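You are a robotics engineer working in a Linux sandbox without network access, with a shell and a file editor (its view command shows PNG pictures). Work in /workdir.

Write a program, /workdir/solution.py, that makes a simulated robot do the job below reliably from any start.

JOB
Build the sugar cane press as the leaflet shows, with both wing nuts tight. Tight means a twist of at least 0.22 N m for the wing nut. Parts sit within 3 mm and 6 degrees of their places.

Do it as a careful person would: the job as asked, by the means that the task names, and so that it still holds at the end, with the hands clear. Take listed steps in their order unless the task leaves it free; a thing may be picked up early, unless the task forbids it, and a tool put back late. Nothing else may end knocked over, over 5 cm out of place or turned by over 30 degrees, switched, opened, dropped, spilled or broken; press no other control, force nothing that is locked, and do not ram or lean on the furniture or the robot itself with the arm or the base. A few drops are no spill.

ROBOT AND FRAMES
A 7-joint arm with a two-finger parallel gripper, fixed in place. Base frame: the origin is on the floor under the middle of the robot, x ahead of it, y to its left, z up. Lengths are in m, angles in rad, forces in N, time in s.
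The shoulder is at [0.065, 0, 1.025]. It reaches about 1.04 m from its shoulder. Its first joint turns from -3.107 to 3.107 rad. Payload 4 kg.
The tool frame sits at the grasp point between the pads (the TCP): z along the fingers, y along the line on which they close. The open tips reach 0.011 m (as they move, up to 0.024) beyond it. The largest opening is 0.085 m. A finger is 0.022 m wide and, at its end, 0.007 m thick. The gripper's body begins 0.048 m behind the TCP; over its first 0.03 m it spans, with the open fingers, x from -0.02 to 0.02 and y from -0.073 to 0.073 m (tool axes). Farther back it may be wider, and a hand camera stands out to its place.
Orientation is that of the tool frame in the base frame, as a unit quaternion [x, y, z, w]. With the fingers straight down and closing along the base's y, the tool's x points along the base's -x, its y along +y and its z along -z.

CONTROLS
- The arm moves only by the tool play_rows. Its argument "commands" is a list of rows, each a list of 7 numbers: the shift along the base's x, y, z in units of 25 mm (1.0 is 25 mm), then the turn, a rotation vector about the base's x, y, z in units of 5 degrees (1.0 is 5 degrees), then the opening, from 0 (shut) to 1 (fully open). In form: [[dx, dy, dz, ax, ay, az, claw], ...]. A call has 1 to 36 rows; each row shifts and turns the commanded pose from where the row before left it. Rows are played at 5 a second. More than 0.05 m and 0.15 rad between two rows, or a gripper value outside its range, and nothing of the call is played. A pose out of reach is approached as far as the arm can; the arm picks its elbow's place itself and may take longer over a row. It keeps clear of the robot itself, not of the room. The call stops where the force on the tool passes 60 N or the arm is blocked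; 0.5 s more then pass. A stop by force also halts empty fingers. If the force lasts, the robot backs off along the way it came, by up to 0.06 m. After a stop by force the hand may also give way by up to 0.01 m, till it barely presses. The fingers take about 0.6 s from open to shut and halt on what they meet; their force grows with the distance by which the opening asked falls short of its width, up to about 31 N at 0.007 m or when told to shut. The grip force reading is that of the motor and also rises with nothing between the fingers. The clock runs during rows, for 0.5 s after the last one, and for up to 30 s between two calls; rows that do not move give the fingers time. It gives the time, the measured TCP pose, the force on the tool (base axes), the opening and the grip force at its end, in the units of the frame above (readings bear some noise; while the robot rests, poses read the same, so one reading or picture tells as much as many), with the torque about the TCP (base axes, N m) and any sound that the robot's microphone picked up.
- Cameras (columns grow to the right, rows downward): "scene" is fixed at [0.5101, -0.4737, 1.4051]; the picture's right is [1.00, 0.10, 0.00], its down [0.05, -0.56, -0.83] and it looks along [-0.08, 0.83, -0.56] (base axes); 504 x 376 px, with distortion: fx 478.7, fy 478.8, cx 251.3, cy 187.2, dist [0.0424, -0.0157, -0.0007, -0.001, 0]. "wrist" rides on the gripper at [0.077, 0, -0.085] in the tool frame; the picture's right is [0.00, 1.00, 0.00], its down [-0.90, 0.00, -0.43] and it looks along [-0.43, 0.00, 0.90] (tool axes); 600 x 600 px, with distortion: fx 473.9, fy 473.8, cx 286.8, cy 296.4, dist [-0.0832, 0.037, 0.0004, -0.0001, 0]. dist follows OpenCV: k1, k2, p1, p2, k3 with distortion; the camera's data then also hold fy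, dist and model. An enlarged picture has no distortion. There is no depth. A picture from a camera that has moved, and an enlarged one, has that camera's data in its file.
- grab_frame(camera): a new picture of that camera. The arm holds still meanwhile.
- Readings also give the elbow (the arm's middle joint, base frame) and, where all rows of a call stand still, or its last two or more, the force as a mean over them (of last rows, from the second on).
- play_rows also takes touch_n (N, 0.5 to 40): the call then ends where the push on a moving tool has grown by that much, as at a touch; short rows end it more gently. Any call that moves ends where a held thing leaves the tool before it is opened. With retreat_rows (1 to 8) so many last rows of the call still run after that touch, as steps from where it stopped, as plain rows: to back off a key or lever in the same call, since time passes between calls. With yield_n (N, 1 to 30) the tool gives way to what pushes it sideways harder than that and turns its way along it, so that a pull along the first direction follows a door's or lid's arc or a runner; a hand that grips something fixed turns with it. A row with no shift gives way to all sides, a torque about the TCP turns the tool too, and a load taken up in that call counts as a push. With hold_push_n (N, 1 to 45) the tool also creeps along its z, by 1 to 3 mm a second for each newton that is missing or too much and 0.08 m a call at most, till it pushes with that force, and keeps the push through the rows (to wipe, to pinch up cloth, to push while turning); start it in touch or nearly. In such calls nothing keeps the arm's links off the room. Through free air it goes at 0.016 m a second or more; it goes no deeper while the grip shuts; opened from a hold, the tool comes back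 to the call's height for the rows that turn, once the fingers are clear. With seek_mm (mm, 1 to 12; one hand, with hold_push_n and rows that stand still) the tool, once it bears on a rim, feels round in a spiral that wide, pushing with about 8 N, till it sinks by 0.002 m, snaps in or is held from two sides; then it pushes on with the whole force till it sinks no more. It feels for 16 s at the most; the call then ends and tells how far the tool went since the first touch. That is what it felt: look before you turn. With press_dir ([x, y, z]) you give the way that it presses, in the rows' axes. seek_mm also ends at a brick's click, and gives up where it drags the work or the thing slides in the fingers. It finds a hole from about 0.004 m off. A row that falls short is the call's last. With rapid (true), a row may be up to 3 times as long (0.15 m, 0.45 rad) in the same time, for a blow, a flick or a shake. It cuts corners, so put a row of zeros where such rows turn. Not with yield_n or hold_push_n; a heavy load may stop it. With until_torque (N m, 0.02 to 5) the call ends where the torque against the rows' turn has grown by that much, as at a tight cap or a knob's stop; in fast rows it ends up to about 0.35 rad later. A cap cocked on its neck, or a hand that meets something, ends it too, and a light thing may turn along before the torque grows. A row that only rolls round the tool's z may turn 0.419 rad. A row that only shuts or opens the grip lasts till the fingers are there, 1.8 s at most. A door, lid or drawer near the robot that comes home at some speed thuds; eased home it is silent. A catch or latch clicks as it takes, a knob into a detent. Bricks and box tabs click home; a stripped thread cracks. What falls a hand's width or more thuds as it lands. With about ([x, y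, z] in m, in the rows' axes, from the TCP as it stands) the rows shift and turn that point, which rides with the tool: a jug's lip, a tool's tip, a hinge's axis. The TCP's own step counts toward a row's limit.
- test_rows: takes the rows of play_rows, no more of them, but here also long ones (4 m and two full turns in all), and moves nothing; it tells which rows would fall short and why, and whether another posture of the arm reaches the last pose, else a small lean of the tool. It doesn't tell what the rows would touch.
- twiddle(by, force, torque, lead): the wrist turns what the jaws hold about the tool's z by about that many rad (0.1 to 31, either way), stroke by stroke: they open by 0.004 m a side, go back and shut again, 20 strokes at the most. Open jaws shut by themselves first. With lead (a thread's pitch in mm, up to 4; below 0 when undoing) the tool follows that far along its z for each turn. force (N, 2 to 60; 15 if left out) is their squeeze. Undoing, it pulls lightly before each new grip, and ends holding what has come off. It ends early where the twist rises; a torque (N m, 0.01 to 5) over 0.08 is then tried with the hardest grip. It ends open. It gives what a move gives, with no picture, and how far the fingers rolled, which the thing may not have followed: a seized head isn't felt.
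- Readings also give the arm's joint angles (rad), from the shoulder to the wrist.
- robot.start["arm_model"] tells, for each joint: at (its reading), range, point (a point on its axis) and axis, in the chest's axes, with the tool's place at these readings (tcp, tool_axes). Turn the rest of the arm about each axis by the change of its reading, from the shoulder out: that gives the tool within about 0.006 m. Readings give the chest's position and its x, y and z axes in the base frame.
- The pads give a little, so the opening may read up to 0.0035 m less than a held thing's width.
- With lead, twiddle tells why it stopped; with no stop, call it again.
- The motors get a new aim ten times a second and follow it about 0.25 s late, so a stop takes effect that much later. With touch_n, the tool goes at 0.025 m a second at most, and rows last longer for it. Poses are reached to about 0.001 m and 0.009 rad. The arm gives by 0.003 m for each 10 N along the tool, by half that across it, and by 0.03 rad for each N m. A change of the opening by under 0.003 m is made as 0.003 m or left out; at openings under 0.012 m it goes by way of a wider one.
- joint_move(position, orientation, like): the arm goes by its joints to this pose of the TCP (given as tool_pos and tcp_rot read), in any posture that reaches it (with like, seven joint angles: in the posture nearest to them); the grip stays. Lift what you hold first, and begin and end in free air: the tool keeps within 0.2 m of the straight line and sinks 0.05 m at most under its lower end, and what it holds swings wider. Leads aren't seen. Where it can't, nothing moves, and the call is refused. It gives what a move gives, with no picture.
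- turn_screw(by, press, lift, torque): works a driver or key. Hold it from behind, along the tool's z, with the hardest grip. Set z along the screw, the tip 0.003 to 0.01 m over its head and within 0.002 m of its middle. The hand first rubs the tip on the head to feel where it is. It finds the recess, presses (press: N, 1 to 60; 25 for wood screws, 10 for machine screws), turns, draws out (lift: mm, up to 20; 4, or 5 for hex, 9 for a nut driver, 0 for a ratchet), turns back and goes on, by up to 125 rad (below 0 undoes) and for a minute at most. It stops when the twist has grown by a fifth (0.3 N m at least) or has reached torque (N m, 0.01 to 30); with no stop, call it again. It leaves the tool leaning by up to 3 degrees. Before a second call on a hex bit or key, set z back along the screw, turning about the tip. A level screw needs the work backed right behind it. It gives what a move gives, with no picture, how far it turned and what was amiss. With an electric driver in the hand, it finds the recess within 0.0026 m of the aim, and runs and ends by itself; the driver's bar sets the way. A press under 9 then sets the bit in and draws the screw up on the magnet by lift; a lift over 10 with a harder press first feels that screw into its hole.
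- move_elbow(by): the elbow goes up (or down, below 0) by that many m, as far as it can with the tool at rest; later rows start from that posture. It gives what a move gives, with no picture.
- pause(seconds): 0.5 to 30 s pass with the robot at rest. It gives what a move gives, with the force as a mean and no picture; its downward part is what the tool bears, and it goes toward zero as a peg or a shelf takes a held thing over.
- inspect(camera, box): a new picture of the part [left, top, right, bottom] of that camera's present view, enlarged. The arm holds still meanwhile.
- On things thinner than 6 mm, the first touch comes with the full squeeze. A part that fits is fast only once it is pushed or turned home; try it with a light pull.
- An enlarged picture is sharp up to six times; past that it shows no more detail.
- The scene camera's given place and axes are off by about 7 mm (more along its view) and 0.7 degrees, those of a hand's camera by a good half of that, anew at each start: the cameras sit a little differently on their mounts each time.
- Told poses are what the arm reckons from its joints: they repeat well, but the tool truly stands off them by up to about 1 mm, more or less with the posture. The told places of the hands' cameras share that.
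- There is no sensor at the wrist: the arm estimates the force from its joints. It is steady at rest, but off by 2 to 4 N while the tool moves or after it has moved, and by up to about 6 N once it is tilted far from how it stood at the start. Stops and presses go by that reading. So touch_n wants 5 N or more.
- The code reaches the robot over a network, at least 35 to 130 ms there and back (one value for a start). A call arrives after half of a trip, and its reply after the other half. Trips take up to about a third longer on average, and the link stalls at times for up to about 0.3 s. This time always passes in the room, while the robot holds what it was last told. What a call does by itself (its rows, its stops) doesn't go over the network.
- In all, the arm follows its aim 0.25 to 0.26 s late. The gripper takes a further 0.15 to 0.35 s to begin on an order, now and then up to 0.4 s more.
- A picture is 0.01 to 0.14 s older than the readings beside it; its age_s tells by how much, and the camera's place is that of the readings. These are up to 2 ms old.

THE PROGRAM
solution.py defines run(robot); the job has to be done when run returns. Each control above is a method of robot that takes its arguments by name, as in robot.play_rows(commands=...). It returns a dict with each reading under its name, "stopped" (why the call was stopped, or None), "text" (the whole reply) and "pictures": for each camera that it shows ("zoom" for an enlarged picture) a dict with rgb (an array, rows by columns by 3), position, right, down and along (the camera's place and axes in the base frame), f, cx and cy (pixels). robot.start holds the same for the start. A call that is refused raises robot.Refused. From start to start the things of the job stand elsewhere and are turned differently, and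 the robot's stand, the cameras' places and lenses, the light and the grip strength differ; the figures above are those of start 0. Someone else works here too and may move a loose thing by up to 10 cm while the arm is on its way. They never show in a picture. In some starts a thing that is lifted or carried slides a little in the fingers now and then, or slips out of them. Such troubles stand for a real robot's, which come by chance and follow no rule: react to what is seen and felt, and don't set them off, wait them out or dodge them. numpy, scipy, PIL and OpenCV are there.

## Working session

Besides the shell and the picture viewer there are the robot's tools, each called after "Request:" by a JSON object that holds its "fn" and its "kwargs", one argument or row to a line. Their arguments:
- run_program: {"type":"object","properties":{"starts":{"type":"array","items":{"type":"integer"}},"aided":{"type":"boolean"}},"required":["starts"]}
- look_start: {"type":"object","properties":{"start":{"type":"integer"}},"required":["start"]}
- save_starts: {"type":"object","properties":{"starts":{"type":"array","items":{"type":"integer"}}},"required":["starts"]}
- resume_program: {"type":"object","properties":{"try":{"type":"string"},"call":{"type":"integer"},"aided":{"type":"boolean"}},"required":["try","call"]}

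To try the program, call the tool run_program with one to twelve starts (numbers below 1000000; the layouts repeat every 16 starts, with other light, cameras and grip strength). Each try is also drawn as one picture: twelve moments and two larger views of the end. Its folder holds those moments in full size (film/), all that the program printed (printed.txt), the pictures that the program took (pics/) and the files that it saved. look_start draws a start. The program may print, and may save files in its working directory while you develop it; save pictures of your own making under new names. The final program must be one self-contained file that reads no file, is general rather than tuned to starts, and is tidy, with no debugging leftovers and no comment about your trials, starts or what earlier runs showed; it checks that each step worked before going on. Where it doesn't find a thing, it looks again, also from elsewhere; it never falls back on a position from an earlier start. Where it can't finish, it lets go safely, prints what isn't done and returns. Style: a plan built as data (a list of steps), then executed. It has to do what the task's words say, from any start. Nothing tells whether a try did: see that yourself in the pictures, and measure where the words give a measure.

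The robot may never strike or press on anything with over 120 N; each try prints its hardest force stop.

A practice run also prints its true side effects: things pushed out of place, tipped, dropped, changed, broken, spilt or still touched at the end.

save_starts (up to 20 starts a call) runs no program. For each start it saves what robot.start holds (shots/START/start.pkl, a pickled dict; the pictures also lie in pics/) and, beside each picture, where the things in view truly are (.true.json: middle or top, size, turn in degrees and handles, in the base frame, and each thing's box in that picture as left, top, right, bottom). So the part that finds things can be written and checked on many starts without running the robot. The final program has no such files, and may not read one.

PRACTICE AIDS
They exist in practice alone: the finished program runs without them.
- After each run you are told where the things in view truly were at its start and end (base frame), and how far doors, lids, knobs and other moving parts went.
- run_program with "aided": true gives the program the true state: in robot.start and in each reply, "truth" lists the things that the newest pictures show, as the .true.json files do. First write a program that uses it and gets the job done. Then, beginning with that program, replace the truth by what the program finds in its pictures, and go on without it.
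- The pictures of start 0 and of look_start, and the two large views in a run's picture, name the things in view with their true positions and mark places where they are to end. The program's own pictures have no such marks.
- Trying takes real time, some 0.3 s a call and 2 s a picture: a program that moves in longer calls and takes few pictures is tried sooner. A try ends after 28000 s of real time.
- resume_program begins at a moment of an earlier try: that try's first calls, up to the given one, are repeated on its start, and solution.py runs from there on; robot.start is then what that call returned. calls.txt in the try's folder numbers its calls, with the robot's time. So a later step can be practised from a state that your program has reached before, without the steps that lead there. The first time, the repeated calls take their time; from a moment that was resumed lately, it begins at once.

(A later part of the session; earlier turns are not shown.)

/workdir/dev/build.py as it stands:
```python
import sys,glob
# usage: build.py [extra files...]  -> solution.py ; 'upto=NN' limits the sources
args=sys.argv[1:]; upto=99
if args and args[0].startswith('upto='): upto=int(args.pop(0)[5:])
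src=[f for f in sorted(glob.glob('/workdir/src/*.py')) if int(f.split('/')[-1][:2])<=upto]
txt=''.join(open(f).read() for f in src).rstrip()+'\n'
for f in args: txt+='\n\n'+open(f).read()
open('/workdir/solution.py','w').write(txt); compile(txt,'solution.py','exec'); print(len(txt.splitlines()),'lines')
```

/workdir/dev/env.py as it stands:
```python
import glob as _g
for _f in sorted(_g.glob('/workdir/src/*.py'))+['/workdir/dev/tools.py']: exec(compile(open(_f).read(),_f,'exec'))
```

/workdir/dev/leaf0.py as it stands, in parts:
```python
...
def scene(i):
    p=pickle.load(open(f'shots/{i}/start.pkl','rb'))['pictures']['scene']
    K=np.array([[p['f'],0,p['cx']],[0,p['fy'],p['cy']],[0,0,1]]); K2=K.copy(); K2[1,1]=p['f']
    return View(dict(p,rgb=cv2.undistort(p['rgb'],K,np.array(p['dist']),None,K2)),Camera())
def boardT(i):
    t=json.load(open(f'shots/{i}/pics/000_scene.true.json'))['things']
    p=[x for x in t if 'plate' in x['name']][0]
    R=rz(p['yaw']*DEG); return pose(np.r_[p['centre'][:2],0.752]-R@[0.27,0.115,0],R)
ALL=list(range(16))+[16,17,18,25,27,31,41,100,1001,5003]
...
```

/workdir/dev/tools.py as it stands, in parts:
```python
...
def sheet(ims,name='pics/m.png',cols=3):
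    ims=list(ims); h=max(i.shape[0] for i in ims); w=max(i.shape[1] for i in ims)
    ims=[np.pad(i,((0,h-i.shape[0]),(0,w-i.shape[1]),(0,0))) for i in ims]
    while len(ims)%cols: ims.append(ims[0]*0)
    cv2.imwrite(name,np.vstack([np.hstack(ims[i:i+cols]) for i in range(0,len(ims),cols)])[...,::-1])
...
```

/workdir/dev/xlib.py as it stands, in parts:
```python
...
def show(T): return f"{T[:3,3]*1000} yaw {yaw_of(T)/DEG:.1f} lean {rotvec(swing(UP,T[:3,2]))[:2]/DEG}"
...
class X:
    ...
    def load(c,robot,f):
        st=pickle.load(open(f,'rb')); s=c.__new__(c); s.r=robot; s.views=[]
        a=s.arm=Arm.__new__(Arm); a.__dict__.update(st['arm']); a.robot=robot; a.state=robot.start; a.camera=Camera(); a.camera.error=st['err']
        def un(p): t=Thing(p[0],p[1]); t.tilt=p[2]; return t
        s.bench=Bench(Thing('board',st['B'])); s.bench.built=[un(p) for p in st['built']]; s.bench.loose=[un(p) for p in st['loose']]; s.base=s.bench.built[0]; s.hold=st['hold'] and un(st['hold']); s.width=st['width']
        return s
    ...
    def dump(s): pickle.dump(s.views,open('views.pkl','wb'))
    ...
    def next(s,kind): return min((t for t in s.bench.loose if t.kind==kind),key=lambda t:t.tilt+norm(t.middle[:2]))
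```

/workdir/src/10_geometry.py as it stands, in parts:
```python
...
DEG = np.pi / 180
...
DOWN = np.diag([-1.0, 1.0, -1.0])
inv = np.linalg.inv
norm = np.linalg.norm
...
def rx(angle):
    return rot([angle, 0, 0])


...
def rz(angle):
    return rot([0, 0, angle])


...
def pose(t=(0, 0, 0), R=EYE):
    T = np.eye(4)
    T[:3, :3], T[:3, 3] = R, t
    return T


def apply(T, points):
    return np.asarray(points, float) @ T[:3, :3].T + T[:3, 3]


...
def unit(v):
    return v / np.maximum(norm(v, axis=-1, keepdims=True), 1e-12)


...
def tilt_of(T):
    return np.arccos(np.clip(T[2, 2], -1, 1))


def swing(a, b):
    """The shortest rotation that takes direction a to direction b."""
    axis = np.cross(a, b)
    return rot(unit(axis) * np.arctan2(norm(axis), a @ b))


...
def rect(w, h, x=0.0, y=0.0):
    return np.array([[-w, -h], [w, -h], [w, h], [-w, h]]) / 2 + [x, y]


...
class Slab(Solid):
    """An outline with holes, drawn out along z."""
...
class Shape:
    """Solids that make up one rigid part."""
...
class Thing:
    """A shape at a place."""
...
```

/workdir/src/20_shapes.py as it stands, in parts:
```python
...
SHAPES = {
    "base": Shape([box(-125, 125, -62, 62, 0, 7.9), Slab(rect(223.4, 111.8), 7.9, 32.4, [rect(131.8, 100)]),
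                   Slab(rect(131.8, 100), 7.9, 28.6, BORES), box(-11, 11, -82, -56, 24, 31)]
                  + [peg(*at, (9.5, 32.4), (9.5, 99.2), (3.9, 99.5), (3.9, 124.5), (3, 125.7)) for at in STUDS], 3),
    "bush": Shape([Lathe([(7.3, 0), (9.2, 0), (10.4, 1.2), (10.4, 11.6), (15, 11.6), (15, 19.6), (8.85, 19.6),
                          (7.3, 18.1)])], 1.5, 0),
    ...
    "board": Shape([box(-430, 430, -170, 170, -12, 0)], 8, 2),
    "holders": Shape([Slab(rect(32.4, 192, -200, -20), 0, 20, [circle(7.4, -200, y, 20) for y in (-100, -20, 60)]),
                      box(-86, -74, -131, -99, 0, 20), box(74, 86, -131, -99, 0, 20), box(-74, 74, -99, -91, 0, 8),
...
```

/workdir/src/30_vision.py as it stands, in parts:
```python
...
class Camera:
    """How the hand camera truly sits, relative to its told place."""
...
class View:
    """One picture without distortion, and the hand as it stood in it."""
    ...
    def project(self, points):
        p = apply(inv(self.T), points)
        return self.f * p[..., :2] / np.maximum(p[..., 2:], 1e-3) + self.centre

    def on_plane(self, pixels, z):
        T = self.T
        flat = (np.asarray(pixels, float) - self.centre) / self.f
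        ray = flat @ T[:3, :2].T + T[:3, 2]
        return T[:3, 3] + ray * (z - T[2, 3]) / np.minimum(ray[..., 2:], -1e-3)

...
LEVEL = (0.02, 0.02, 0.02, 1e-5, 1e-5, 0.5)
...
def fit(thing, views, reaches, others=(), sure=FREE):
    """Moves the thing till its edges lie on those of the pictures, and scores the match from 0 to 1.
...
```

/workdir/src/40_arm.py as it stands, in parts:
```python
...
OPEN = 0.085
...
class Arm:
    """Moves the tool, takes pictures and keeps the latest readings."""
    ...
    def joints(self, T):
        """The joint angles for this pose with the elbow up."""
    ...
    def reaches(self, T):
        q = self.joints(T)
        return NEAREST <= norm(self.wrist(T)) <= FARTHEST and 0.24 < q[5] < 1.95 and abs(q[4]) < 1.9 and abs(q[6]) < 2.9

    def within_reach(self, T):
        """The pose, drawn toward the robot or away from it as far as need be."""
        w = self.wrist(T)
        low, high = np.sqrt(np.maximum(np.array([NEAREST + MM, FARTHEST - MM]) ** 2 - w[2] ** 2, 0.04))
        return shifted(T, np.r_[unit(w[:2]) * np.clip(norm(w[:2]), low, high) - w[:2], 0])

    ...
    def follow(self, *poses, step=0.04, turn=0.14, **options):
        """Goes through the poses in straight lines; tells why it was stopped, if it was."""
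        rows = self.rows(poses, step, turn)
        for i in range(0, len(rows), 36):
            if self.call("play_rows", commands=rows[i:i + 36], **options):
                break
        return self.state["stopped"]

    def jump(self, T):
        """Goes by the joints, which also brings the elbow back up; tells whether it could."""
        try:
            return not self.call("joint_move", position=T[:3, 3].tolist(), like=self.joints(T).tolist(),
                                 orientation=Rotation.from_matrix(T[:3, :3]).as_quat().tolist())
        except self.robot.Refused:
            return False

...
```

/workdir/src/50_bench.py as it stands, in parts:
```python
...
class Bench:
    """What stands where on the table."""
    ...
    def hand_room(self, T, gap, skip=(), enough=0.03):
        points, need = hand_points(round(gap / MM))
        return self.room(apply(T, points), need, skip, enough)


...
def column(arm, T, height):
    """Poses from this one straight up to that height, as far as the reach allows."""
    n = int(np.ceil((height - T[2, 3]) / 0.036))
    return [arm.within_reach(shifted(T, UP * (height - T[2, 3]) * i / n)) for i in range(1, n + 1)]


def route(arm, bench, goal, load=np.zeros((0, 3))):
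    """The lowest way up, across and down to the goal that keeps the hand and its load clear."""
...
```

```bash
cd /workdir && python3 - <<'E'
import re
s=open('src/20_shapes.py').read()
s=s.replace('''    "holders":''','''    "leaflet": Shape([Slab(rect(420, 304, 0, 152), -3, 0, frame=pose(R=rx(61 * DEG)))], 8),
    "holders":''')
open('src/20_shapes.py','w').write(s)
E
cat > dev/b1.py <<'E'
exec(open('dev/leaf0.py').read().split("if __name__")[0])
def chroma(rgb):
    L=np.log(cv2.GaussianBlur(rgb.astype(np.float32),(0,0),0.7)+6); return L[...,0]-L[...,1],L[...,2]-L[...,1],L.mean(-1)
def find_board(v):
    u,w,l=chroma(v.rgb)
    green=((u<-0.2)&(w<0.03)).astype(np.uint8)
    green=cv2.morphologyEx(green,cv2.MORPH_OPEN,np.ones((3,3)))
    n,lab,st,c=cv2.connectedComponentsWithStats(cv2.dilate(green,np.ones((9,9))))
    k=1+st[1:,4].argmax(); ys,xs=np.nonzero((lab==k)&(green>0))
    P=v.on_plane(np.c_[xs,ys],0.75)[:,:2].astype(np.float32)
    (cx,cy),(a,b),ang=cv2.minAreaRect(P)
    if a<b: a,b,ang=b,a,ang+90
    T=pose([cx,cy,0.75],rz(ang*DEG))
    if T[:2,1]@T[:2,3]<0: T=T@pose(R=rz(np.pi))
    th=Thing('board',T); fit(th,[v],(30,15,8),sure=LEVEL)
    return th,a,b,np.median(u[ys,xs]),np.median(w[ys,xs]),np.median(l[ys,xs])
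ims=[]
for i in ALL:
    v=scene(i); th,a,b,u,w,l=find_board(v); print(i,f'{a:.3f} {b:.3f} u {u:.2f} w {w:.2f} l {l:.1f} sc {th.score:.2f}',show(inv(boardT(i))@th.T))
E
python3 dev/b1.py
```

```text
0 0.869 0.337 u -0.35 w -0.19 l 4.7 sc 0.51 [ 12.93 -13.46   5.64] yaw -0.3 lean [ 0. -0.]
1 0.846 0.331 u -0.29 w -0.23 l 4.6 sc 0.66 [12.05 17.82 -7.24] yaw -0.3 lean [0. 0.]
2 0.858 0.335 u -0.28 w -0.19 l 4.6 sc 0.59 [-0.15 -0.13  3.74] yaw -0.4 lean [-0.  0.]
3 0.856 0.337 u -0.34 w -0.19 l 4.8 sc 0.69 [ 2.73 -8.05  1.66] yaw -0.3 lean [0. 0.]
4 0.849 0.331 u -0.28 w -0.22 l 4.5 sc 0.76 [ 7.45 -4.78 -2.71] yaw -1.0 lean [0. 0.]
5 0.849 0.334 u -0.35 w -0.14 l 4.8 sc 0.71 [-10.77  -0.02  -7.4 ] yaw -0.2 lean [ 0. -0.]
6 0.865 0.339 u -0.29 w -0.20 l 4.4 sc 0.69 [-2.91 13.2   9.84] yaw -0.4 lean [0. 0.]
7 0.853 0.348 u -0.29 w -0.19 l 4.6 sc 0.72 [-3.63  2.16 -2.56] yaw 0.3 lean [0. 0.]
8 0.867 0.338 u -0.29 w -0.25 l 4.9 sc 0.62 [ 1.14  4.55 12.73] yaw -1.0 lean [-0.  0.]
9 0.867 0.340 u -0.30 w -0.23 l 4.4 sc 0.66 [15.01  1.03 13.76] yaw -0.3 lean [ 0. -0.]
10 0.856 0.335 u -0.36 w -0.15 l 4.4 sc 0.63 [ 3.4  13.28 -4.33] yaw -1.3 lean [-0.  0.]
11 0.880 0.343 u -0.30 w -0.20 l 4.6 sc 0.60 [-1.59  7.77 13.85] yaw -0.2 lean [0. 0.]
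12 0.863 0.339 u -0.28 w -0.24 l 4.5 sc 0.64 [-1.07  5.68 11.58] yaw -0.0 lean [0. 0.]
13 0.853 0.335 u -0.24 w -0.27 l 4.6 sc 0.62 [-0.26 -4.    3.87] yaw 0.2 lean [ 0. -0.]
14 0.885 0.353 u -0.31 w -0.15 l 4.5 sc 0.63 [-1.22  7.8  16.93] yaw 0.8 lean [-0. -0.]
15 0.379 0.343 u -0.26 w -0.21 l 4.3 sc 0.56 [-288.47    9.04   18.5 ] yaw -0.7 lean [-0.  0.]
16 0.404 0.335 u -0.27 w -0.25 l 4.8 sc 0.59 [246.64  -2.85   4.95] yaw 0.1 lean [0. 0.]
17 0.865 0.340 u -0.27 w -0.21 l 4.6 sc 0.65 [  2.6  -11.86   9.87] yaw -0.6 lean [0. 0.]
18 0.875 0.375 u -0.38 w -0.12 l 4.7 sc 0.51 [  3.35 -12.65  11.59] yaw -0.7 lean [0. 0.]
25 0.863 0.340 u -0.33 w -0.18 l 4.8 sc 0.74 [-2.92 -5.75  6.21] yaw 0.3 lean [0. 0.]
27 0.885 0.345 u -0.31 w -0.18 l 5.1 sc 0.69 [ 1.01  2.   27.77] yaw -0.4 lean [-0.  0.]
31 0.857 0.345 u -0.28 w -0.19 l 4.8 sc 0.65 [ 5.25 -2.96  4.64] yaw -0.9 lean [0. 0.]
41 0.846 0.336 u -0.31 w -0.24 l 4.6 sc 0.70 [-3.5  5.2 -6.4] yaw 0.2 lean [0. 0.]
100 0.864 0.339 u -0.29 w -0.27 l 4.9 sc 0.71 [  4.1  -13.26   9.03] yaw -0.3 lean [ 0. -0.]
1001 0.879 0.342 u -0.31 w -0.21 l 4.4 sc 0.66 [-3.85  5.47 14.41] yaw 0.2 lean [-0.  0.]
5003 0.865 0.334 u -0.34 w -0.13 l 4.5 sc 0.69 [16.09 -0.66 -6.12] yaw -0.5 lean [0. 0.]
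```

```bash
cd /workdir && cat > src/60_scout.py <<'E'
# ---------------------------------------------------------------- finding things
USUAL_TABLE_HEIGHT = 0.75


def chroma(rgb, blur=0.7):
    """Red and blue relative to green, and brightness, all as logarithms."""
    image = np.log(cv2.GaussianBlur(rgb.astype(np.float32), (0, 0), blur) + 6)
    return image[..., 0] - image[..., 1], image[..., 2] - image[..., 1], image.mean(-1)


def sample(image, pixels):
    """The picture's values at these pixels, zero outside it."""
    flat = np.clip(pixels, -9, 9999).astype(np.float32).reshape(-1, pixels.shape[-2], 2)
    return cv2.remap(image.astype(np.float32), flat, None, cv2.INTER_LINEAR).reshape(pixels.shape[:-1])


def straightened(picture):
    K = np.array([[picture["f"], 0, picture["cx"]], [0, picture["f"], picture["cy"]], [0, 0, 1]])
    return View(dict(picture, rgb=cv2.undistort(picture["rgb"], K, np.array(picture["dist"]))), Camera())


def find_board(views):
    """The rectangle of the board's size, within reach, that holds the most green; None if it holds little."""
    cell, best = 0.008, (0.0, None)
    size = np.round((SHAPES["board"].high - SHAPES["board"].low)[:2] / cell).astype(int)
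    line = np.arange(-1.1, 1.1, cell)
    grid = np.stack([*np.meshgrid(line, line), np.full((len(line), len(line)), USUAL_TABLE_HEIGHT)], -1)
    green = np.max([sample(np.maximum(*chroma(v.rgb)[:2]) < -0.07, v.project(grid)) for v in views], 0)
    for yaw in np.arange(0, 180, 1.5) * DEG:
        share = cv2.blur(sample(green, ((grid @ rz(yaw).T)[..., :2] - line[0]) / cell), tuple(size.tolist()))
        at = np.unravel_index(share.argmax(), share.shape)
        if share[at] > best[0]:
            best = share[at], pose(rz(yaw) @ grid[at], rz(yaw + np.pi * (grid[at][1] < 0)))
    return fit(Thing("board", best[1]), views, (30, 15, 8), sure=LEVEL) if best[0] > 0.4 else None


def aimed(arm, point, direction, distance, heading):
    """The tool's pose from which the hand camera sees the point along about that direction."""
    level, eye = rz(heading) @ DOWN, point - distance * direction
    for _ in range(5):
        R = swing(level @ arm.mount[:3, 2], unit(point - eye)) @ level
        T = arm.within_reach(pose(eye - R @ arm.mount[:3, 3], R))
        eye = (T @ arm.mount)[:3, 3]
    return T


def vantage(arm, bench, point, direction, distance):
    """The handiest pose for looking at the point along that direction, or None."""
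    direction, options = unit(np.array(direction, float)), []
    for heading in np.arange(0, 360, 20) * DEG:
        T = aimed(arm, point, direction, distance, heading)
        if arm.reaches(T):
            q, astray = arm.joints(T), norm((T @ arm.mount)[:3, 3] - point + distance * direction)
            options.append((20 * astray + 0.25 * abs(q[6] - arm.q[6]) + 0.1 * q[6] ** 2 + (q[5] - 1.1) ** 2
                            + tilt_of(T @ pose(R=DOWN)) ** 2, T))
    options.sort(key=lambda option: option[0])
    return next((T for _, T in options if bench.hand_room(T, OPEN) > 0.02), None)


E
cat > dev/b2.py <<'E'
exec(open('dev/leaf0.py').read().split("if __name__")[0])
class R: pass
for i in ALL:
    r=R(); r.start=pickle.load(open(f'shots/{i}/start.pkl','rb')); a=Arm(r)
    t0=time.time(); b=find_board([straightened(r.start['pictures']['scene'])]); bench=Bench(b)
    s=''
    for x,d in [(-0.36,(0,0.2)),(0,(0,0.2)),(0.36,(0,0.2)),(0.3,(0.55,0.1)),(0.03,(-0.5,0.15)),(-0.3,(-0.55,0.1))]:
        p=apply(b.T,[x,0.03,0]); dr=b.T[:3,:3]@[*d,-1]; T=vantage(a,bench,p,dr,0.47)
        s+=' none' if T is None else f" {norm((T@a.mount)[:3,3]-p+0.47*unit(dr))*1000:.0f}/{T[2,3]:.2f}/{tilt_of(T@pose(R=DOWN))/DEG:.0f}"
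    print(i,f'{b.score:.2f}',np.round((inv(boardT(i))@b.T)[:3,3]*1000),np.round(a.T[:3,3],2),f'{time.time()-t0:.1f}',s)
E
python3 dev/b2.py
```

```text
0 0.51 [ 13. -13.   6.] [0.07 0.37 1.07] 0.2  0/1.11/26 0/1.11/33 0/1.10/37 0/1.08/19 0/1.08/32 0/1.07/44
1 0.66 [12. 18. -7.] [0.22 0.39 1.09] 0.2  0/1.10/26 0/1.10/30 0/1.09/36 0/1.07/11 0/1.07/32 0/1.07/23
2 0.59 [-0. -0.  4.] [0.14 0.43 1.03] 0.2  0/1.11/26 0/1.10/33 0/1.10/36 0/1.08/10 0/1.08/32 0/1.06/50
3 0.69 [ 3. -8.  2.] [0.07 0.43 1.1 ] 0.2  0/1.11/26 0/1.10/33 0/1.10/37 0/1.08/19 0/1.08/32 0/1.06/49
4 0.76 [ 7. -5. -3.] [0.44 0.14 1.03] 0.2  0/1.10/26 0/1.10/30 0/1.10/36 0/1.08/10 0/1.07/32 0/1.05/50
5 0.71 [-11.  -0.  -7.] [0.27 0.43 1.02] 0.2  0/1.10/25 0/1.10/29 0/1.09/36 0/1.07/9 0/1.07/34 0/1.04/53
6 0.69 [-3. 13. 10.] [ 0.46 -0.19  1.03] 0.2  0/1.11/37 0/1.11/32 0/1.12/25 0/1.06/51 0/1.09/11 0/1.09/9
7 0.65 [-14.  -0.   5.] [ 0.46 -0.06  1.06] 0.2  0/1.10/36 0/1.10/36 0/1.11/25 0/1.07/39 0/1.09/11 0/1.08/17
8 0.62 [ 1.  5. 13.] [0.34 0.36 1.03] 0.2  0/1.12/25 0/1.11/32 0/1.11/37 0/1.09/9 0/1.09/34 0/1.07/51
9 0.66 [15.  1. 14.] [0.07 0.46 1.01] 0.2  0/1.12/26 0/1.12/33 0/1.11/37 0/1.09/11 0/1.09/32 0/1.07/49
10 0.63 [ 3. 13. -4.] [ 0.5  -0.17  1.04] 0.2  0/1.09/37 0/1.10/35 0/1.10/26 0/1.06/39 0/1.08/11 0/1.07/17
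11 0.60 [-2.  8. 14.] [0.26 0.38 1.1 ] 0.2  0/1.12/26 0/1.11/33 0/1.11/37 0/1.09/11 0/1.09/31 0/1.07/49
12 0.64 [-1.  6. 12.] [0.27 0.34 1.02] 0.2  0/1.12/26 0/1.12/30 0/1.11/36 0/1.09/11 0/1.09/32 0/1.06/53
13 0.62 [-0. -4.  4.] [0.44 0.25 1.08] 0.2  0/1.11/26 0/1.11/32 0/1.10/37 0/1.08/9 0/1.08/26 0/1.06/45
14 0.63 [-1.  8. 17.] [ 0.43 -0.1   1.07] 0.2  0/1.12/37 0/1.12/32 0/1.12/25 0/1.07/51 0/1.10/10 0/1.10/9
15 0.62 [-9.  6. 17.] [0.09 0.37 1.11] 0.2  0/1.12/26 0/1.12/33 0/1.12/36 0/1.10/11 0/1.09/32 0/1.07/49
16 0.68 [ 2. -3.  6.] [0.12 0.44 1.06] 0.2  0/1.11/26 0/1.11/33 0/1.10/36 0/1.08/19 0/1.08/32 0/1.07/44
17 0.65 [  3. -12.  10.] [0.31 0.34 1.1 ] 0.2  0/1.12/26 0/1.11/30 0/1.11/36 0/1.09/18 0/1.08/32 0/1.07/50
18 0.47 [-16. -19.  23.] [0.24 0.39 1.09] 0.2  0/1.13/26 0/1.12/33 0/1.12/37 0/1.10/18 0/1.10/32 0/1.08/50
25 0.74 [-3. -6.  6.] [-0.05  0.37  1.09] 0.2  0/1.11/26 0/1.11/33 0/1.10/37 0/1.08/19 0/1.08/32 0/1.06/49
27 0.69 [ 1.  2. 28.] [0.21 0.38 1.1 ] 0.2  0/1.13/26 0/1.13/33 0/1.13/37 0/1.11/11 0/1.10/32 0/1.09/44
31 0.65 [ 5. -3.  5.] [0.43 0.17 1.02] 0.2  0/1.11/26 0/1.11/30 0/1.10/36 0/1.09/11 0/1.08/32 0/1.06/49
41 0.66 [-18.   4.   1.] [0.44 0.13 1.08] 0.2  0/1.11/26 0/1.10/30 0/1.10/36 0/1.08/11 0/1.07/38 0/1.05/53
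100 0.71 [  4. -13.   9.] [0.09 0.43 1.05] 0.2  0/1.12/26 0/1.11/33 0/1.11/36 0/1.09/10 0/1.08/32 0/1.06/50
1001 0.58 [-3.  1. 17.] [-0.04  0.46  1.04] 0.2  0/1.12/26 0/1.12/33 0/1.12/37 0/1.09/19 0/1.09/32 0/1.07/49
5003 0.69 [16. -1. -6.] [0.44 0.28 1.07] 0.2  0/1.10/26 0/1.10/33 0/1.10/37 0/1.08/11 0/1.07/32 0/1.06/44
```

```bash
cd /workdir && cat > dev/rec.py <<'E'
import pickle
def run(robot):
    a=Arm(robot); b=find_board([straightened(robot.start['pictures']['scene'])]); bench=Bench(b); out=dict(start=robot.start,pics=[],truth={})
    def keep(z,tag,truth):
        out['pics'].append(dict(z,rgb=cv2.imencode('.jpg',z['rgb'],[cv2.IMWRITE_JPEG_QUALITY,98,cv2.IMWRITE_JPEG_SAMPLING_FACTOR,cv2.IMWRITE_JPEG_SAMPLING_FACTOR_444])[1],tag=tag,tool=a.T,gap=a.gap))
        for t in truth or []: out['truth'][(t['name'],tuple(np.round(t['centre'],2)))]=t
    a.follow(*column(a,a.T,1.12)); first=True
    for n,(x,d) in enumerate([(-0.36,(0,0.2)),(0,(0,0.2)),(0.36,(0,0.2)),(0.3,(0.5,0.1)),(0.03,(-0.5,0.15)),(-0.3,(-0.4,0.1))]):
        T=vantage(a,bench,apply(b.T,[x,0.03,0]),b.T[:3,:3]@[*d,-1],0.47)
        if first: a.jump(T); first=False
        else: a.follow(*route(a,bench,T))
        r=robot.inspect(camera='wrist',box=[0,0,600,600]); keep(r['pictures']['zoom'],(n,'whole'),r.get('truth'))
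        for i in range(3):
            for j in range(3):
                r=robot.inspect(camera='wrist',box=[i*190,j*190,i*190+220,j*190+220]); keep(r['pictures']['zoom'],(n,'tile'),r.get('truth'))
    pickle.dump(out,open('rec.pkl','wb'))
E
python3 dev/build.py dev/rec.py
```

```text
779 lines
```

Request:
{"fn": "run_program", "kwargs": {
  "starts": [16],
  "aided": true
}}

```text
start 16: the program ran to its end; ended at 25 s after 67 calls; force stops 0; side effects: none; picture: runs/021_start16/film.png
truly, at the start (base frame, m): red press base middle [0.524, 0.402, 0.817], turned 48.0 degrees; brass bush middle [0.332, 0.282, 0.762], turned 78.0 degrees; brass bush middle [0.189, 0.421, 0.762], turned -93.0 degrees; fluted roller middle [0.42, 0.485, 0.816], turned -53.0 degrees; iron gear middle [0.622, 0.109, 0.758], turned -36.0 degrees; brass bush middle [0.133, 0.46, 0.753], turned -37.0 degrees; brass bush middle [0.348, 0.458, 0.762], turned 68.0 degrees; fluted roller middle [0.144, 0.701, 0.816], turned 113.0 degrees; iron gear middle [0.479, 0.148, 0.758], turned -176.0 degrees; brass bush middle [0.344, 0.689, 0.762], turned -135.0 degrees; brass bush middle [0.325, 0.638, 0.762], turned -142.0 degrees; fluted roller middle [0.254, 0.696, 0.816], turned -87.0 degrees; iron gear middle [0.557, 0.222, 0.758], turned 59.0 degrees; red top plate middle [0.718, 0.293, 0.766], turned -45.0 degrees; turning bar middle [0.364, 0.322, 0.787], turned -45.0 degrees; wing nut middle [0.535, 0.097, 0.76], turned 89.0 degrees
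truly, at the end (base frame, m): red press base middle [0.524, 0.402, 0.817], turned 48.0 degrees; brass bush middle [0.332, 0.282, 0.762], turned 78.0 degrees; brass bush middle [0.189, 0.421, 0.762], turned -93.0 degrees; fluted roller middle [0.42, 0.485, 0.816], turned -53.0 degrees; iron gear middle [0.622, 0.109, 0.758], turned -36.0 degrees; brass bush middle [0.133, 0.46, 0.753], turned -37.0 degrees; brass bush middle [0.348, 0.458, 0.762], turned 68.0 degrees; fluted roller middle [0.144, 0.701, 0.816], turned 113.0 degrees; iron gear middle [0.479, 0.148, 0.758], turned -176.0 degrees; brass bush middle [0.344, 0.689, 0.762], turned -135.0 degrees; brass bush middle [0.325, 0.638, 0.762], turned -142.0 degrees; fluted roller middle [0.254, 0.696, 0.816], turned -87.0 degrees; iron gear middle [0.557, 0.222, 0.758], turned 59.0 degrees; red top plate middle [0.718, 0.293, 0.766], turned -45.0 degrees; turning bar middle [0.364, 0.322, 0.787], turned -45.0 degrees; wing nut middle [0.535, 0.097, 0.76], turned 89.0 degrees
```

```bash
cd /workdir && cat > dev/recl.py <<'E'
exec(open('dev/env.py').read())
KINDS={'red press base':'base','brass bush':'bush','fluted roller':'roller','iron gear':'gear','red top plate':'plate','turning bar':'bar','wing nut':'nut'}
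def recs(): return {int(f.split('start')[1].split('/')[0]):f for f in sorted(glob.glob('runs/*/rec.pkl'))}
def load(i):
    r=pickle.load(open(recs()[i],'rb'))
    for p in r['pics']: p['rgb']=cv2.imdecode(p['rgb'],1)
    return r
E
python3 - <<'E'
exec(open('dev/recl.py').read())
r=load(16); sheet([p['rgb'] for p in r['pics'] if p['tag'][1]=='whole'])
for t in r['truth'].values():
    if t['name'] not in KINDS or 'nut' in t['name']: print(t)
E
```

```text
{'name': 'wing nut', 'centre': [0.535, 0.097, 0.76], 'size': [0.038, 0.017, 0.022], 'yaw': 89.0, 'tilt': 90, 'foot_top_z': [0.752, 0.769]}
```

View /workdir/pics/m.png

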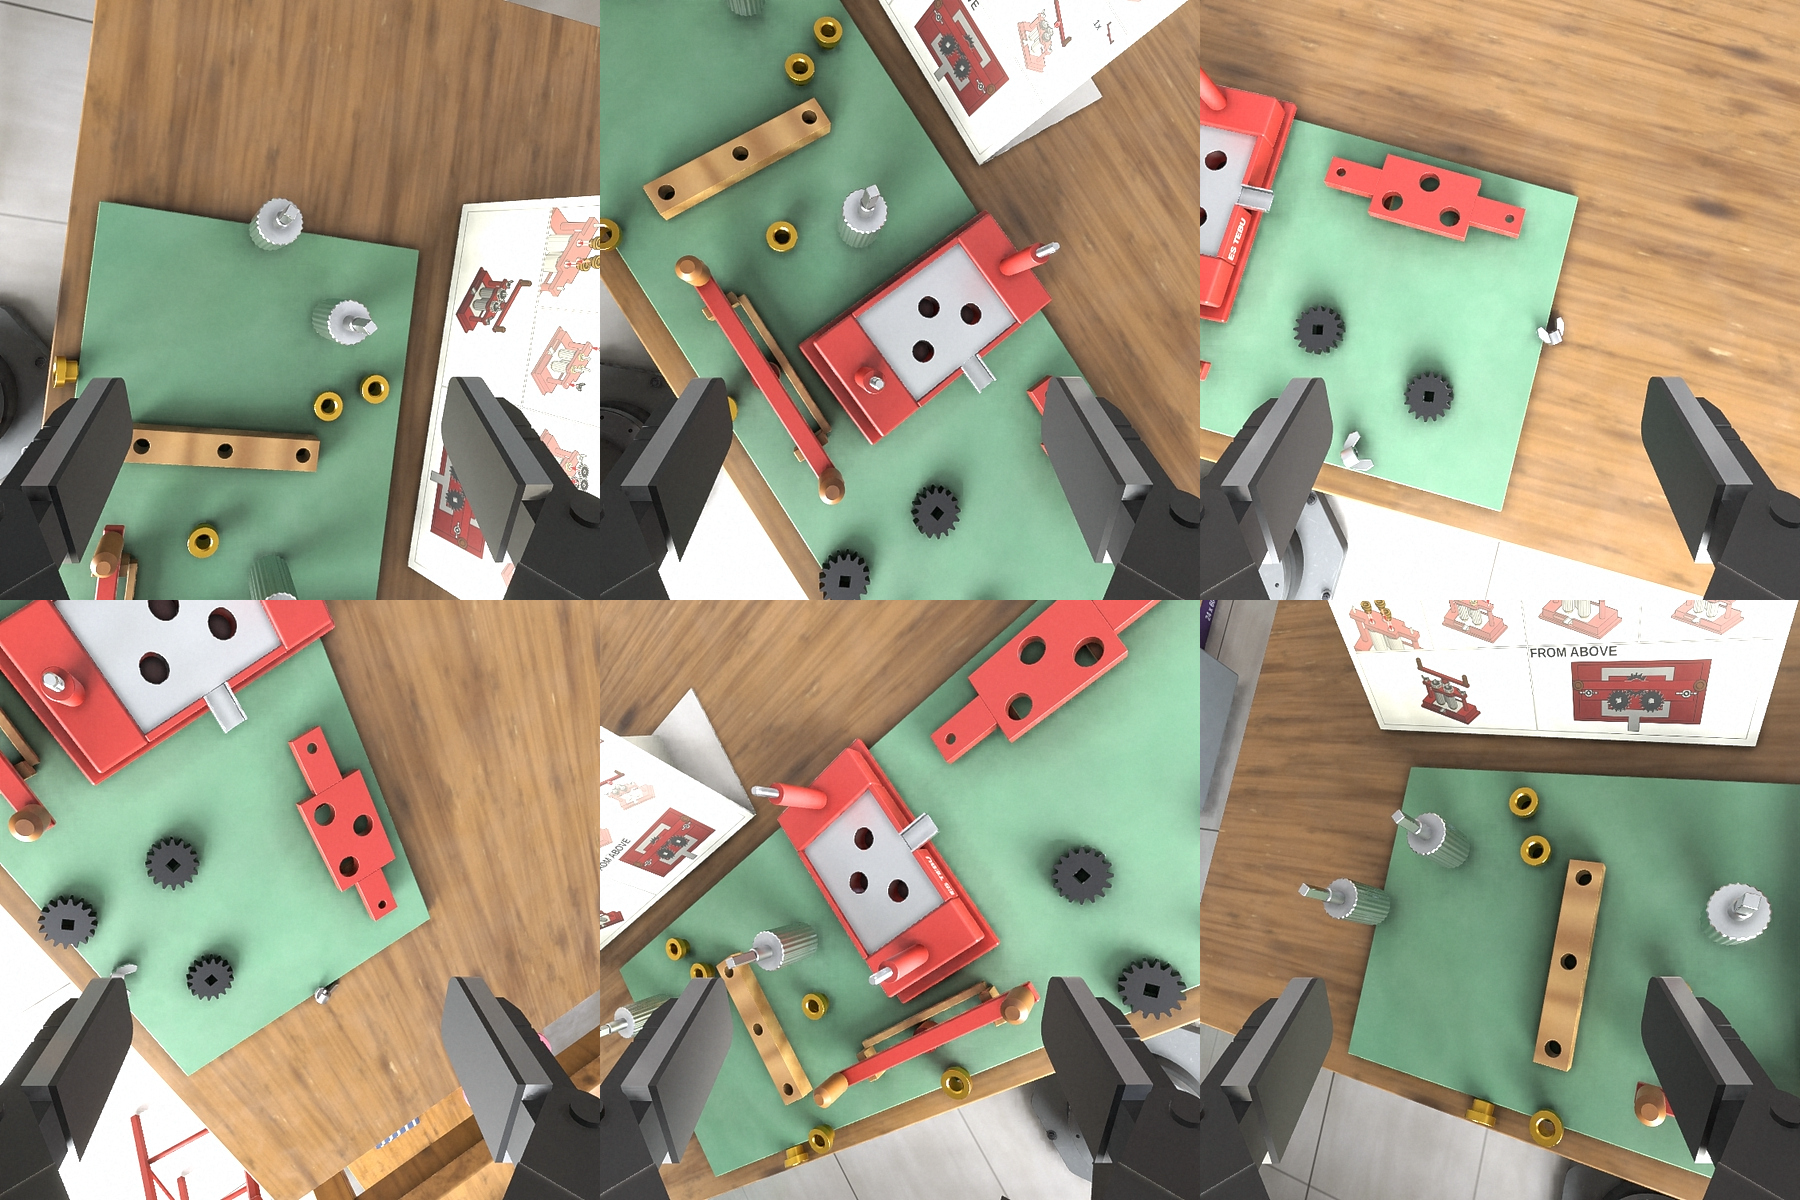

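Request:
{"fn": "run_program", "kwargs": {
  "starts": [17,18,19,20,21,22,23,24],
  "aided": true
}}

```text
start 17: the program ran to its end; ended at 29 s after 67 calls; force stops 0; side effects: none; picture: runs/022_start17/film.png
truly, at the start (base frame, m): red press base middle [0.435, 0.463, 0.817], turned -45.0 degrees; brass bush middle [0.38, 0.638, 0.762], turned 31.0 degrees; brass bush middle [0.025, 0.569, 0.753], turned 81.0 degrees; fluted roller middle [0.168, 0.486, 0.816], turned 37.0 degrees; iron gear middle [0.484, 0.261, 0.758], turned -67.0 degrees; brass bush middle [0.054, 0.666, 0.762], turned -4.0 degrees; brass bush middle [0.185, 0.665, 0.762], turned 50.0 degrees; fluted roller middle [0.301, 0.458, 0.773], turned -132.0 degrees; iron gear middle [0.559, 0.529, 0.758], turned -22.0 degrees; brass bush middle [0.26, 0.776, 0.762], turned -76.0 degrees; brass bush middle [0.262, 0.673, 0.762], turned 160.0 degrees; fluted roller middle [0.203, 0.732, 0.816], turned 173.0 degrees; iron gear middle [0.657, 0.244, 0.758], turned 56.0 degrees; red top plate middle [0.682, 0.329, 0.766], turned -45.0 degrees; turning bar middle [0.329, 0.357, 0.787], turned -45.0 degrees; wing nut middle [0.605, 0.081, 0.76], turned -92.0 degrees
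truly, at the end (base frame, m): red press base middle [0.435, 0.463, 0.817], turned -45.0 degrees; brass bush middle [0.38, 0.638, 0.762], turned 31.0 degrees; brass bush middle [0.025, 0.569, 0.753], turned 81.0 degrees; fluted roller middle [0.168, 0.486, 0.816], turned 37.0 degrees; iron gear middle [0.484, 0.261, 0.758], turned -67.0 degrees; brass bush middle [0.054, 0.666, 0.762], turned -4.0 degrees; brass bush middle [0.185, 0.665, 0.762], turned 50.0 degrees; fluted roller middle [0.301, 0.458, 0.773], turned -132.0 degrees; iron gear middle [0.559, 0.529, 0.758], turned -22.0 degrees; brass bush middle [0.26, 0.776, 0.762], turned -76.0 degrees; brass bush middle [0.262, 0.673, 0.762], turned 160.0 degrees; fluted roller middle [0.203, 0.732, 0.816], turned 173.0 degrees; iron gear middle [0.657, 0.244, 0.758], turned 56.0 degrees; red top plate middle [0.682, 0.329, 0.766], turned -45.0 degrees; turning bar middle [0.329, 0.357, 0.787], turned -45.0 degrees; wing nut middle [0.605, 0.081, 0.76], turned -92.0 degrees

start 18: the program ran to its end; ended at 22 s after 67 calls; force stops 0; side effects: none; picture: runs/022_start18/film.png
truly, at the start (base frame, m): red press base middle [0.446, 0.387, 0.817], turned -46.0 degrees; brass bush middle [0.086, 0.506, 0.762], turned -18.0 degrees; brass bush middle [0.072, 0.562, 0.762], turned 129.0 degrees; fluted roller middle [0.159, 0.545, 0.816], turned 13.0 degrees; iron gear middle [0.34, 0.195, 0.757], turned 35.0 degrees; brass bush middle [0.133, 0.647, 0.762], turned 134.0 degrees; brass bush middle [0.428, 0.559, 0.762], turned 63.0 degrees; fluted roller middle [0.109, 0.427, 0.804], turned 97.0 degrees; iron gear middle [0.501, 0.06, 0.758], turned -151.0 degrees; brass bush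 middle [0.393, 0.615, 0.762], turned 96.0 degrees; brass bush middle [0.23, 0.697, 0.762], turned -92.0 degrees; fluted roller middle [0.336, 0.655, 0.816], turned 25.0 degrees; iron gear middle [0.597, 0.013, 0.758], turned -32.0 degrees; red top plate middle [0.691, 0.248, 0.766], turned -46.0 degrees; turning bar middle [0.338, 0.282, 0.787], turned -46.0 degrees; wing nut middle [0.506, 0.201, 0.76], turned 131.0 degrees
truly, at the end (base frame, m): red press base middle [0.446, 0.387, 0.817], turned -46.0 degrees; brass bush middle [0.086, 0.506, 0.762], turned -18.0 degrees; brass bush middle [0.072, 0.562, 0.762], turned 129.0 degrees; fluted roller middle [0.159, 0.545, 0.816], turned 13.0 degrees; iron gear middle [0.34, 0.195, 0.757], turned 35.0 degrees; brass bush middle [0.133, 0.647, 0.762], turned 134.0 degrees; brass bush middle [0.428, 0.559, 0.762], turned 63.0 degrees; fluted roller middle [0.109, 0.427, 0.804], turned 97.0 degrees; iron gear middle [0.501, 0.06, 0.758], turned -151.0 degrees; brass bush middle [0.393, 0.615, 0.762], turned 96.0 degrees; brass bush middle [0.23, 0.697, 0.762], turned -92.0 degrees; fluted roller middle [0.336, 0.655, 0.816], turned 25.0 degrees; iron gear middle [0.597, 0.013, 0.758], turned -32.0 degrees; red top plate middle [0.691, 0.248, 0.766], turned -46.0 degrees; turning bar middle [0.338, 0.282, 0.787], turned -46.0 degrees; wing nut middle [0.506, 0.201, 0.76], turned 131.0 degrees

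start 19: the program ran to its end; ended at 24 s after 67 calls; force stops 0; side effects: none; picture: runs/022_start19/film.png
truly, at the start (base frame, m): red press base middle [0.4, 0.357, 0.817], turned -45.0 degrees; brass bush middle [-0.002, 0.525, 0.762], turned -54.0 degrees; brass bush middle [0.077, 0.588, 0.762], turned -28.0 degrees; fluted roller middle [0.171, 0.569, 0.816], turned -12.0 degrees; iron gear middle [0.664, 0.025, 0.758], turned -129.0 degrees; brass bush middle [0.104, 0.644, 0.762], turned 134.0 degrees; brass bush middle [0.103, 0.534, 0.762], turned 117.0 degrees; fluted roller middle [0.422, 0.515, 0.816], turned 125.0 degrees; iron gear middle [0.416, 0.072, 0.758], turned 167.0 degrees; brass bush middle [0.25, 0.559, 0.762], turned -49.0 degrees; brass bush middle [0.201, 0.655, 0.762], turned -148.0 degrees; fluted roller middle [0.327, 0.556, 0.816], turned -155.0 degrees; iron gear middle [0.538, 0.054, 0.758], turned 68.0 degrees; red top plate middle [0.647, 0.223, 0.766], turned -45.0 degrees; turning bar middle [0.293, 0.251, 0.787], turned -45.0 degrees; wing nut middle [0.567, 0.374, 0.76], turned 37.0 degrees
truly, at the end (base frame, m): red press base middle [0.4, 0.357, 0.817], turned -45.0 degrees; brass bush middle [-0.002, 0.525, 0.762], turned -54.0 degrees; brass bush middle [0.077, 0.588, 0.762], turned -28.0 degrees; fluted roller middle [0.171, 0.569, 0.816], turned -12.0 degrees; iron gear middle [0.664, 0.025, 0.758], turned -129.0 degrees; brass bush middle [0.104, 0.644, 0.762], turned 134.0 degrees; brass bush middle [0.103, 0.534, 0.762], turned 117.0 degrees; fluted roller middle [0.422, 0.515, 0.816], turned 125.0 degrees; iron gear middle [0.416, 0.072, 0.758], turned 167.0 degrees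; brass bush middle [0.25, 0.559, 0.762], turned -49.0 degrees; brass bush middle [0.201, 0.655, 0.762], turned -148.0 degrees; fluted roller middle [0.327, 0.556, 0.816], turned -155.0 degrees; iron gear middle [0.538, 0.054, 0.758], turned 68.0 degrees; red top plate middle [0.647, 0.223, 0.766], turned -45.0 degrees; turning bar middle [0.293, 0.251, 0.787], turned -45.0 degrees; wing nut middle [0.567, 0.374, 0.76], turned 37.0 degrees

start 20: the program ran to its end; ended at 26 s after 67 calls; force stops 0; side effects: none; picture: runs/022_start20/film.png
truly, at the start (base frame, m): red press base middle [0.367, 0.46, 0.817], turned -52.0 degrees; brass bush middle [0.146, 0.378, 0.753], turned 148.0 degrees; brass bush middle [0.189, 0.792, 0.762], turned -38.0 degrees; fluted roller middle [0.024, 0.575, 0.816], turned -100.0 degrees; iron gear middle [0.579, 0.209, 0.758], turned -86.0 degrees; brass bush middle [0.194, 0.554, 0.762], turned -40.0 degrees; brass bush middle [0.008, 0.707, 0.75], turned 19.0 degrees; fluted roller middle [0.417, 0.595, 0.816], turned 138.0 degrees; iron gear middle [0.513, 0.053, 0.758], turned -121.0 degrees; brass bush middle [0.229, 0.661, 0.762], turned -113.0 degrees; brass bush middle [0.242, 0.752, 0.762], turned -32.0 degrees; fluted roller middle [0.304, 0.649, 0.816], turned 135.0 degrees; iron gear middle [0.659, 0.105, 0.758], turned -119.0 degrees; red top plate middle [0.646, 0.283, 0.766], turned -46.0 degrees; turning bar middle [0.293, 0.32, 0.787], turned -46.0 degrees; wing nut middle [0.457, 0.142, 0.76], turned 4.0 degrees
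truly, at the end (base frame, m): red press base middle [0.367, 0.46, 0.817], turned -52.0 degrees; brass bush middle [0.146, 0.378, 0.753], turned 148.0 degrees; brass bush middle [0.189, 0.792, 0.762], turned -38.0 degrees; fluted roller middle [0.024, 0.575, 0.816], turned -100.0 degrees; brass bush middle [0.194, 0.554, 0.762], turned -40.0 degrees; brass bush middle [0.008, 0.707, 0.75], turned 19.0 degrees; fluted roller middle [0.417, 0.595, 0.816], turned 138.0 degrees; iron gear middle [0.513, 0.053, 0.758], turned -121.0 degrees; brass bush middle [0.229, 0.661, 0.762], turned -113.0 degrees; brass bush middle [0.242, 0.752, 0.762], turned -32.0 degrees; fluted roller middle [0.304, 0.649, 0.816], turned 135.0 degrees; red top plate middle [0.646, 0.283, 0.766], turned -46.0 degrees; turning bar middle [0.293, 0.32, 0.787], turned -46.0 degrees; wing nut middle [0.457, 0.142, 0.76], turned 4.0 degrees; wing nut middle [0.468, 0.263, 0.76], turned 8.0 degrees; bar rest middle [0.296, 0.322, 0.762], turned -46.0 degrees

start 21: the program ran to its end; ended at 26 s after 67 calls; force stops 0; side effects: none; picture: runs/022_start21/film.png
truly, at the start (base frame, m): red press base middle [0.585, 0.12, 0.817], turned -90.0 degrees; brass bush middle [0.494, 0.573, 0.753], turned -171.0 degrees; brass bush middle [0.594, 0.598, 0.75], turned -16.0 degrees; fluted roller middle [0.426, 0.464, 0.816], turned 54.0 degrees; iron gear middle [0.373, 0.036, 0.755], turned 17.0 degrees; brass bush middle [0.689, 0.528, 0.762], turned -116.0 degrees; brass bush middle [0.594, 0.462, 0.762], turned 71.0 degrees; fluted roller middle [0.54, 0.43, 0.773], turned 1.0 degrees; iron gear middle [0.427, -0.046, 0.758], turned -97.0 degrees; brass bush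 middle [0.709, 0.464, 0.762], turned -64.0 degrees; brass bush middle [0.669, 0.298, 0.762], turned 124.0 degrees; fluted roller middle [0.655, 0.376, 0.816], turned -109.0 degrees; iron gear middle [0.583, -0.171, 0.758], turned 169.0 degrees; red top plate middle [0.665, -0.15, 0.766], turned -90.0 degrees; turning bar middle [0.435, 0.12, 0.787], turned -90.0 degrees; wing nut middle [0.437, -0.249, 0.76], turned -80.0 degrees
truly, at the end (base frame, m): red press base middle [0.585, 0.12, 0.817], turned -90.0 degrees; brass bush middle [0.494, 0.573, 0.753], turned -171.0 degrees; brass bush middle [0.594, 0.598, 0.75], turned -16.0 degrees; fluted roller middle [0.426, 0.464, 0.816], turned 54.0 degrees; iron gear middle [0.373, 0.036, 0.755], turned 17.0 degrees; brass bush middle [0.689, 0.528, 0.762], turned -116.0 degrees; brass bush middle [0.594, 0.462, 0.762], turned 71.0 degrees; fluted roller middle [0.54, 0.43, 0.773], turned 1.0 degrees; iron gear middle [0.427, -0.046, 0.758], turned -97.0 degrees; brass bush middle [0.709, 0.464, 0.762], turned -64.0 degrees; brass bush middle [0.669, 0.298, 0.762], turned 124.0 degrees; fluted roller middle [0.655, 0.376, 0.816], turned -109.0 degrees; iron gear middle [0.583, -0.171, 0.758], turned 169.0 degrees; red top plate middle [0.665, -0.15, 0.766], turned -90.0 degrees; turning bar middle [0.435, 0.12, 0.787], turned -90.0 degrees; wing nut middle [0.437, -0.249, 0.76], turned -80.0 degrees

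start 22: the program ran to its end; ended at 29 s after 67 calls; force stops 0; side effects: none; picture: runs/022_start22/film.png
truly, at the start (base frame, m): red press base middle [0.486, -0.034, 0.817], turned -89.0 degrees; brass bush middle [0.285, 0.183, 0.762], turned -143.0 degrees; brass bush middle [0.294, 0.237, 0.762], turned 82.0 degrees; fluted roller middle [0.485, 0.255, 0.816], turned 171.0 degrees; iron gear middle [0.377, -0.225, 0.758], turned -142.0 degrees; brass bush middle [0.398, 0.346, 0.762], turned 57.0 degrees; brass bush middle [0.488, 0.353, 0.762], turned -4.0 degrees; fluted roller middle [0.567, 0.389, 0.816], turned -23.0 degrees; iron gear middle [0.277, -0.257, 0.756], turned -135.0 degrees; brass bush middle [0.542, 0.3, 0.762], turned 156.0 degrees; brass bush middle [0.613, 0.246, 0.762], turned -46.0 degrees; fluted roller middle [0.562, 0.151, 0.816], turned 128.0 degrees; iron gear middle [0.43, -0.406, 0.758], turned -104.0 degrees; red top plate middle [0.568, -0.303, 0.766], turned -89.0 degrees; turning bar middle [0.336, -0.036, 0.787], turned -89.0 degrees; wing nut middle [0.597, -0.045, 0.76], turned -144.0 degrees
truly, at the end (base frame, m): red press base middle [0.486, -0.034, 0.817], turned -89.0 degrees; brass bush middle [0.285, 0.183, 0.762], turned -143.0 degrees; brass bush middle [0.294, 0.237, 0.762], turned 82.0 degrees; fluted roller middle [0.485, 0.255, 0.816], turned 171.0 degrees; iron gear middle [0.377, -0.225, 0.758], turned -142.0 degrees; brass bush middle [0.398, 0.346, 0.762], turned 57.0 degrees; brass bush middle [0.488, 0.353, 0.762], turned -4.0 degrees; fluted roller middle [0.567, 0.389, 0.816], turned -23.0 degrees; iron gear middle [0.277, -0.257, 0.756], turned -135.0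 degrees; brass bush middle [0.542, 0.3, 0.762], turned 156.0 degrees; brass bush middle [0.613, 0.246, 0.762], turned -46.0 degrees; fluted roller middle [0.562, 0.151, 0.816], turned 128.0 degrees; iron gear middle [0.43, -0.406, 0.758], turned -104.0 degrees; red top plate middle [0.568, -0.303, 0.766], turned -89.0 degrees; turning bar middle [0.336, -0.036, 0.787], turned -89.0 degrees; wing nut middle [0.597, -0.045, 0.76], turned -144.0 degrees

start 23: the program ran to its end; ended at 25 s after 67 calls; force stops 0; side effects: none; picture: runs/022_start23/film.png
truly, at the start (base frame, m): red press base middle [0.535, 0.12, 0.817], turned -90.0 degrees; brass bush middle [0.553, 0.524, 0.762], turned 120.0 degrees; brass bush middle [0.364, 0.459, 0.762], turned -37.0 degrees; fluted roller middle [0.412, 0.376, 0.816], turned 139.0 degrees; iron gear middle [0.655, 0.165, 0.758], turned 167.0 degrees; brass bush middle [0.495, 0.456, 0.762], turned -122.0 degrees; brass bush middle [0.32, 0.387, 0.753], turned -105.0 degrees; fluted roller middle [0.458, 0.26, 0.773], turned -55.0 degrees; iron gear middle [0.503, -0.277, 0.758], turned -156.0 degrees; brass bush middle [0.617, 0.332, 0.762], turned -50.0 degrees; brass bush middle [0.641, 0.397, 0.762], turned 64.0 degrees; fluted roller middle [0.65, 0.474, 0.816], turned 30.0 degrees; iron gear middle [0.418, -0.221, 0.758], turned 119.0 degrees; red top plate middle [0.615, -0.15, 0.766], turned -90.0 degrees; turning bar middle [0.385, 0.12, 0.787], turned -90.0 degrees; wing nut middle [0.322, 0.089, 0.75], turned 23.0 degrees
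truly, at the end (base frame, m): red press base middle [0.535, 0.12, 0.817], turned -90.0 degrees; brass bush middle [0.553, 0.524, 0.762], turned 120.0 degrees; brass bush middle [0.364, 0.459, 0.762], turned -37.0 degrees; fluted roller middle [0.412, 0.376, 0.816], turned 139.0 degrees; iron gear middle [0.655, 0.165, 0.758], turned 167.0 degrees; brass bush middle [0.495, 0.456, 0.762], turned -122.0 degrees; brass bush middle [0.32, 0.387, 0.753], turned -105.0 degrees; fluted roller middle [0.458, 0.26, 0.773], turned -55.0 degrees; iron gear middle [0.503, -0.277, 0.758], turned -156.0 degrees; brass bush middle [0.617, 0.332, 0.762], turned -50.0 degrees; brass bush middle [0.641, 0.397, 0.762], turned 64.0 degrees; fluted roller middle [0.65, 0.474, 0.816], turned 30.0 degrees; iron gear middle [0.418, -0.221, 0.758], turned 119.0 degrees; red top plate middle [0.615, -0.15, 0.766], turned -90.0 degrees; turning bar middle [0.385, 0.12, 0.787], turned -90.0 degrees; wing nut middle [0.322, 0.089, 0.75], turned 23.0 degrees

start 24: the program ran to its end; ended at 26 s after 67 calls; force stops 0; side effects: none; picture: runs/022_start24/film.png
truly, at the start (base frame, m): red press base middle [0.539, 0.082, 0.817], turned -81.0 degrees; brass bush middle [0.343, 0.544, 0.75], turned -105.0 degrees; brass bush middle [0.285, 0.438, 0.762], turned -24.0 degrees; fluted roller middle [0.271, 0.299, 0.804], turned 0.0 degrees; iron gear middle [0.376, -0.306, 0.758], turned 136.0 degrees; brass bush middle [0.397, 0.475, 0.762], turned -139.0 degrees; brass bush middle [0.463, 0.476, 0.762], turned 17.0 degrees; fluted roller middle [0.493, 0.357, 0.816], turned -77.0 degrees; iron gear middle [0.441, -0.095, 0.758], turned -9.0 degrees; brass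 bush middle [0.582, 0.265, 0.762], turned -38.0 degrees; brass bush middle [0.537, 0.424, 0.762], turned 0.0 degrees; fluted roller middle [0.581, 0.337, 0.816], turned 138.0 degrees; iron gear middle [0.314, -0.208, 0.758], turned -90.0 degrees; red top plate middle [0.565, -0.2, 0.766], turned -90.0 degrees; turning bar middle [0.335, 0.07, 0.787], turned -90.0 degrees; wing nut middle [0.294, -0.127, 0.76], turned -106.0 degrees
truly, at the end (base frame, m): red press base middle [0.539, 0.082, 0.817], turned -81.0 degrees; brass bush middle [0.343, 0.544, 0.75], turned -105.0 degrees; brass bush middle [0.285, 0.438, 0.762], turned -24.0 degrees; fluted roller middle [0.271, 0.299, 0.804], turned 0.0 degrees; iron gear middle [0.376, -0.306, 0.758], turned 136.0 degrees; brass bush middle [0.397, 0.475, 0.762], turned -139.0 degrees; brass bush middle [0.463, 0.476, 0.762], turned 17.0 degrees; fluted roller middle [0.493, 0.357, 0.816], turned -77.0 degrees; iron gear middle [0.441, -0.095, 0.758], turned -9.0 degrees; brass bush middle [0.582, 0.265, 0.762], turned -38.0 degrees; brass bush middle [0.537, 0.424, 0.762], turned 0.0 degrees; fluted roller middle [0.581, 0.337, 0.816], turned 138.0 degrees; iron gear middle [0.314, -0.208, 0.758], turned -90.0 degrees; red top plate middle [0.565, -0.2, 0.766], turned -90.0 degrees; turning bar middle [0.335, 0.07, 0.787], turned -90.0 degrees; wing nut middle [0.294, -0.127, 0.76], turned -106.0 degrees
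```

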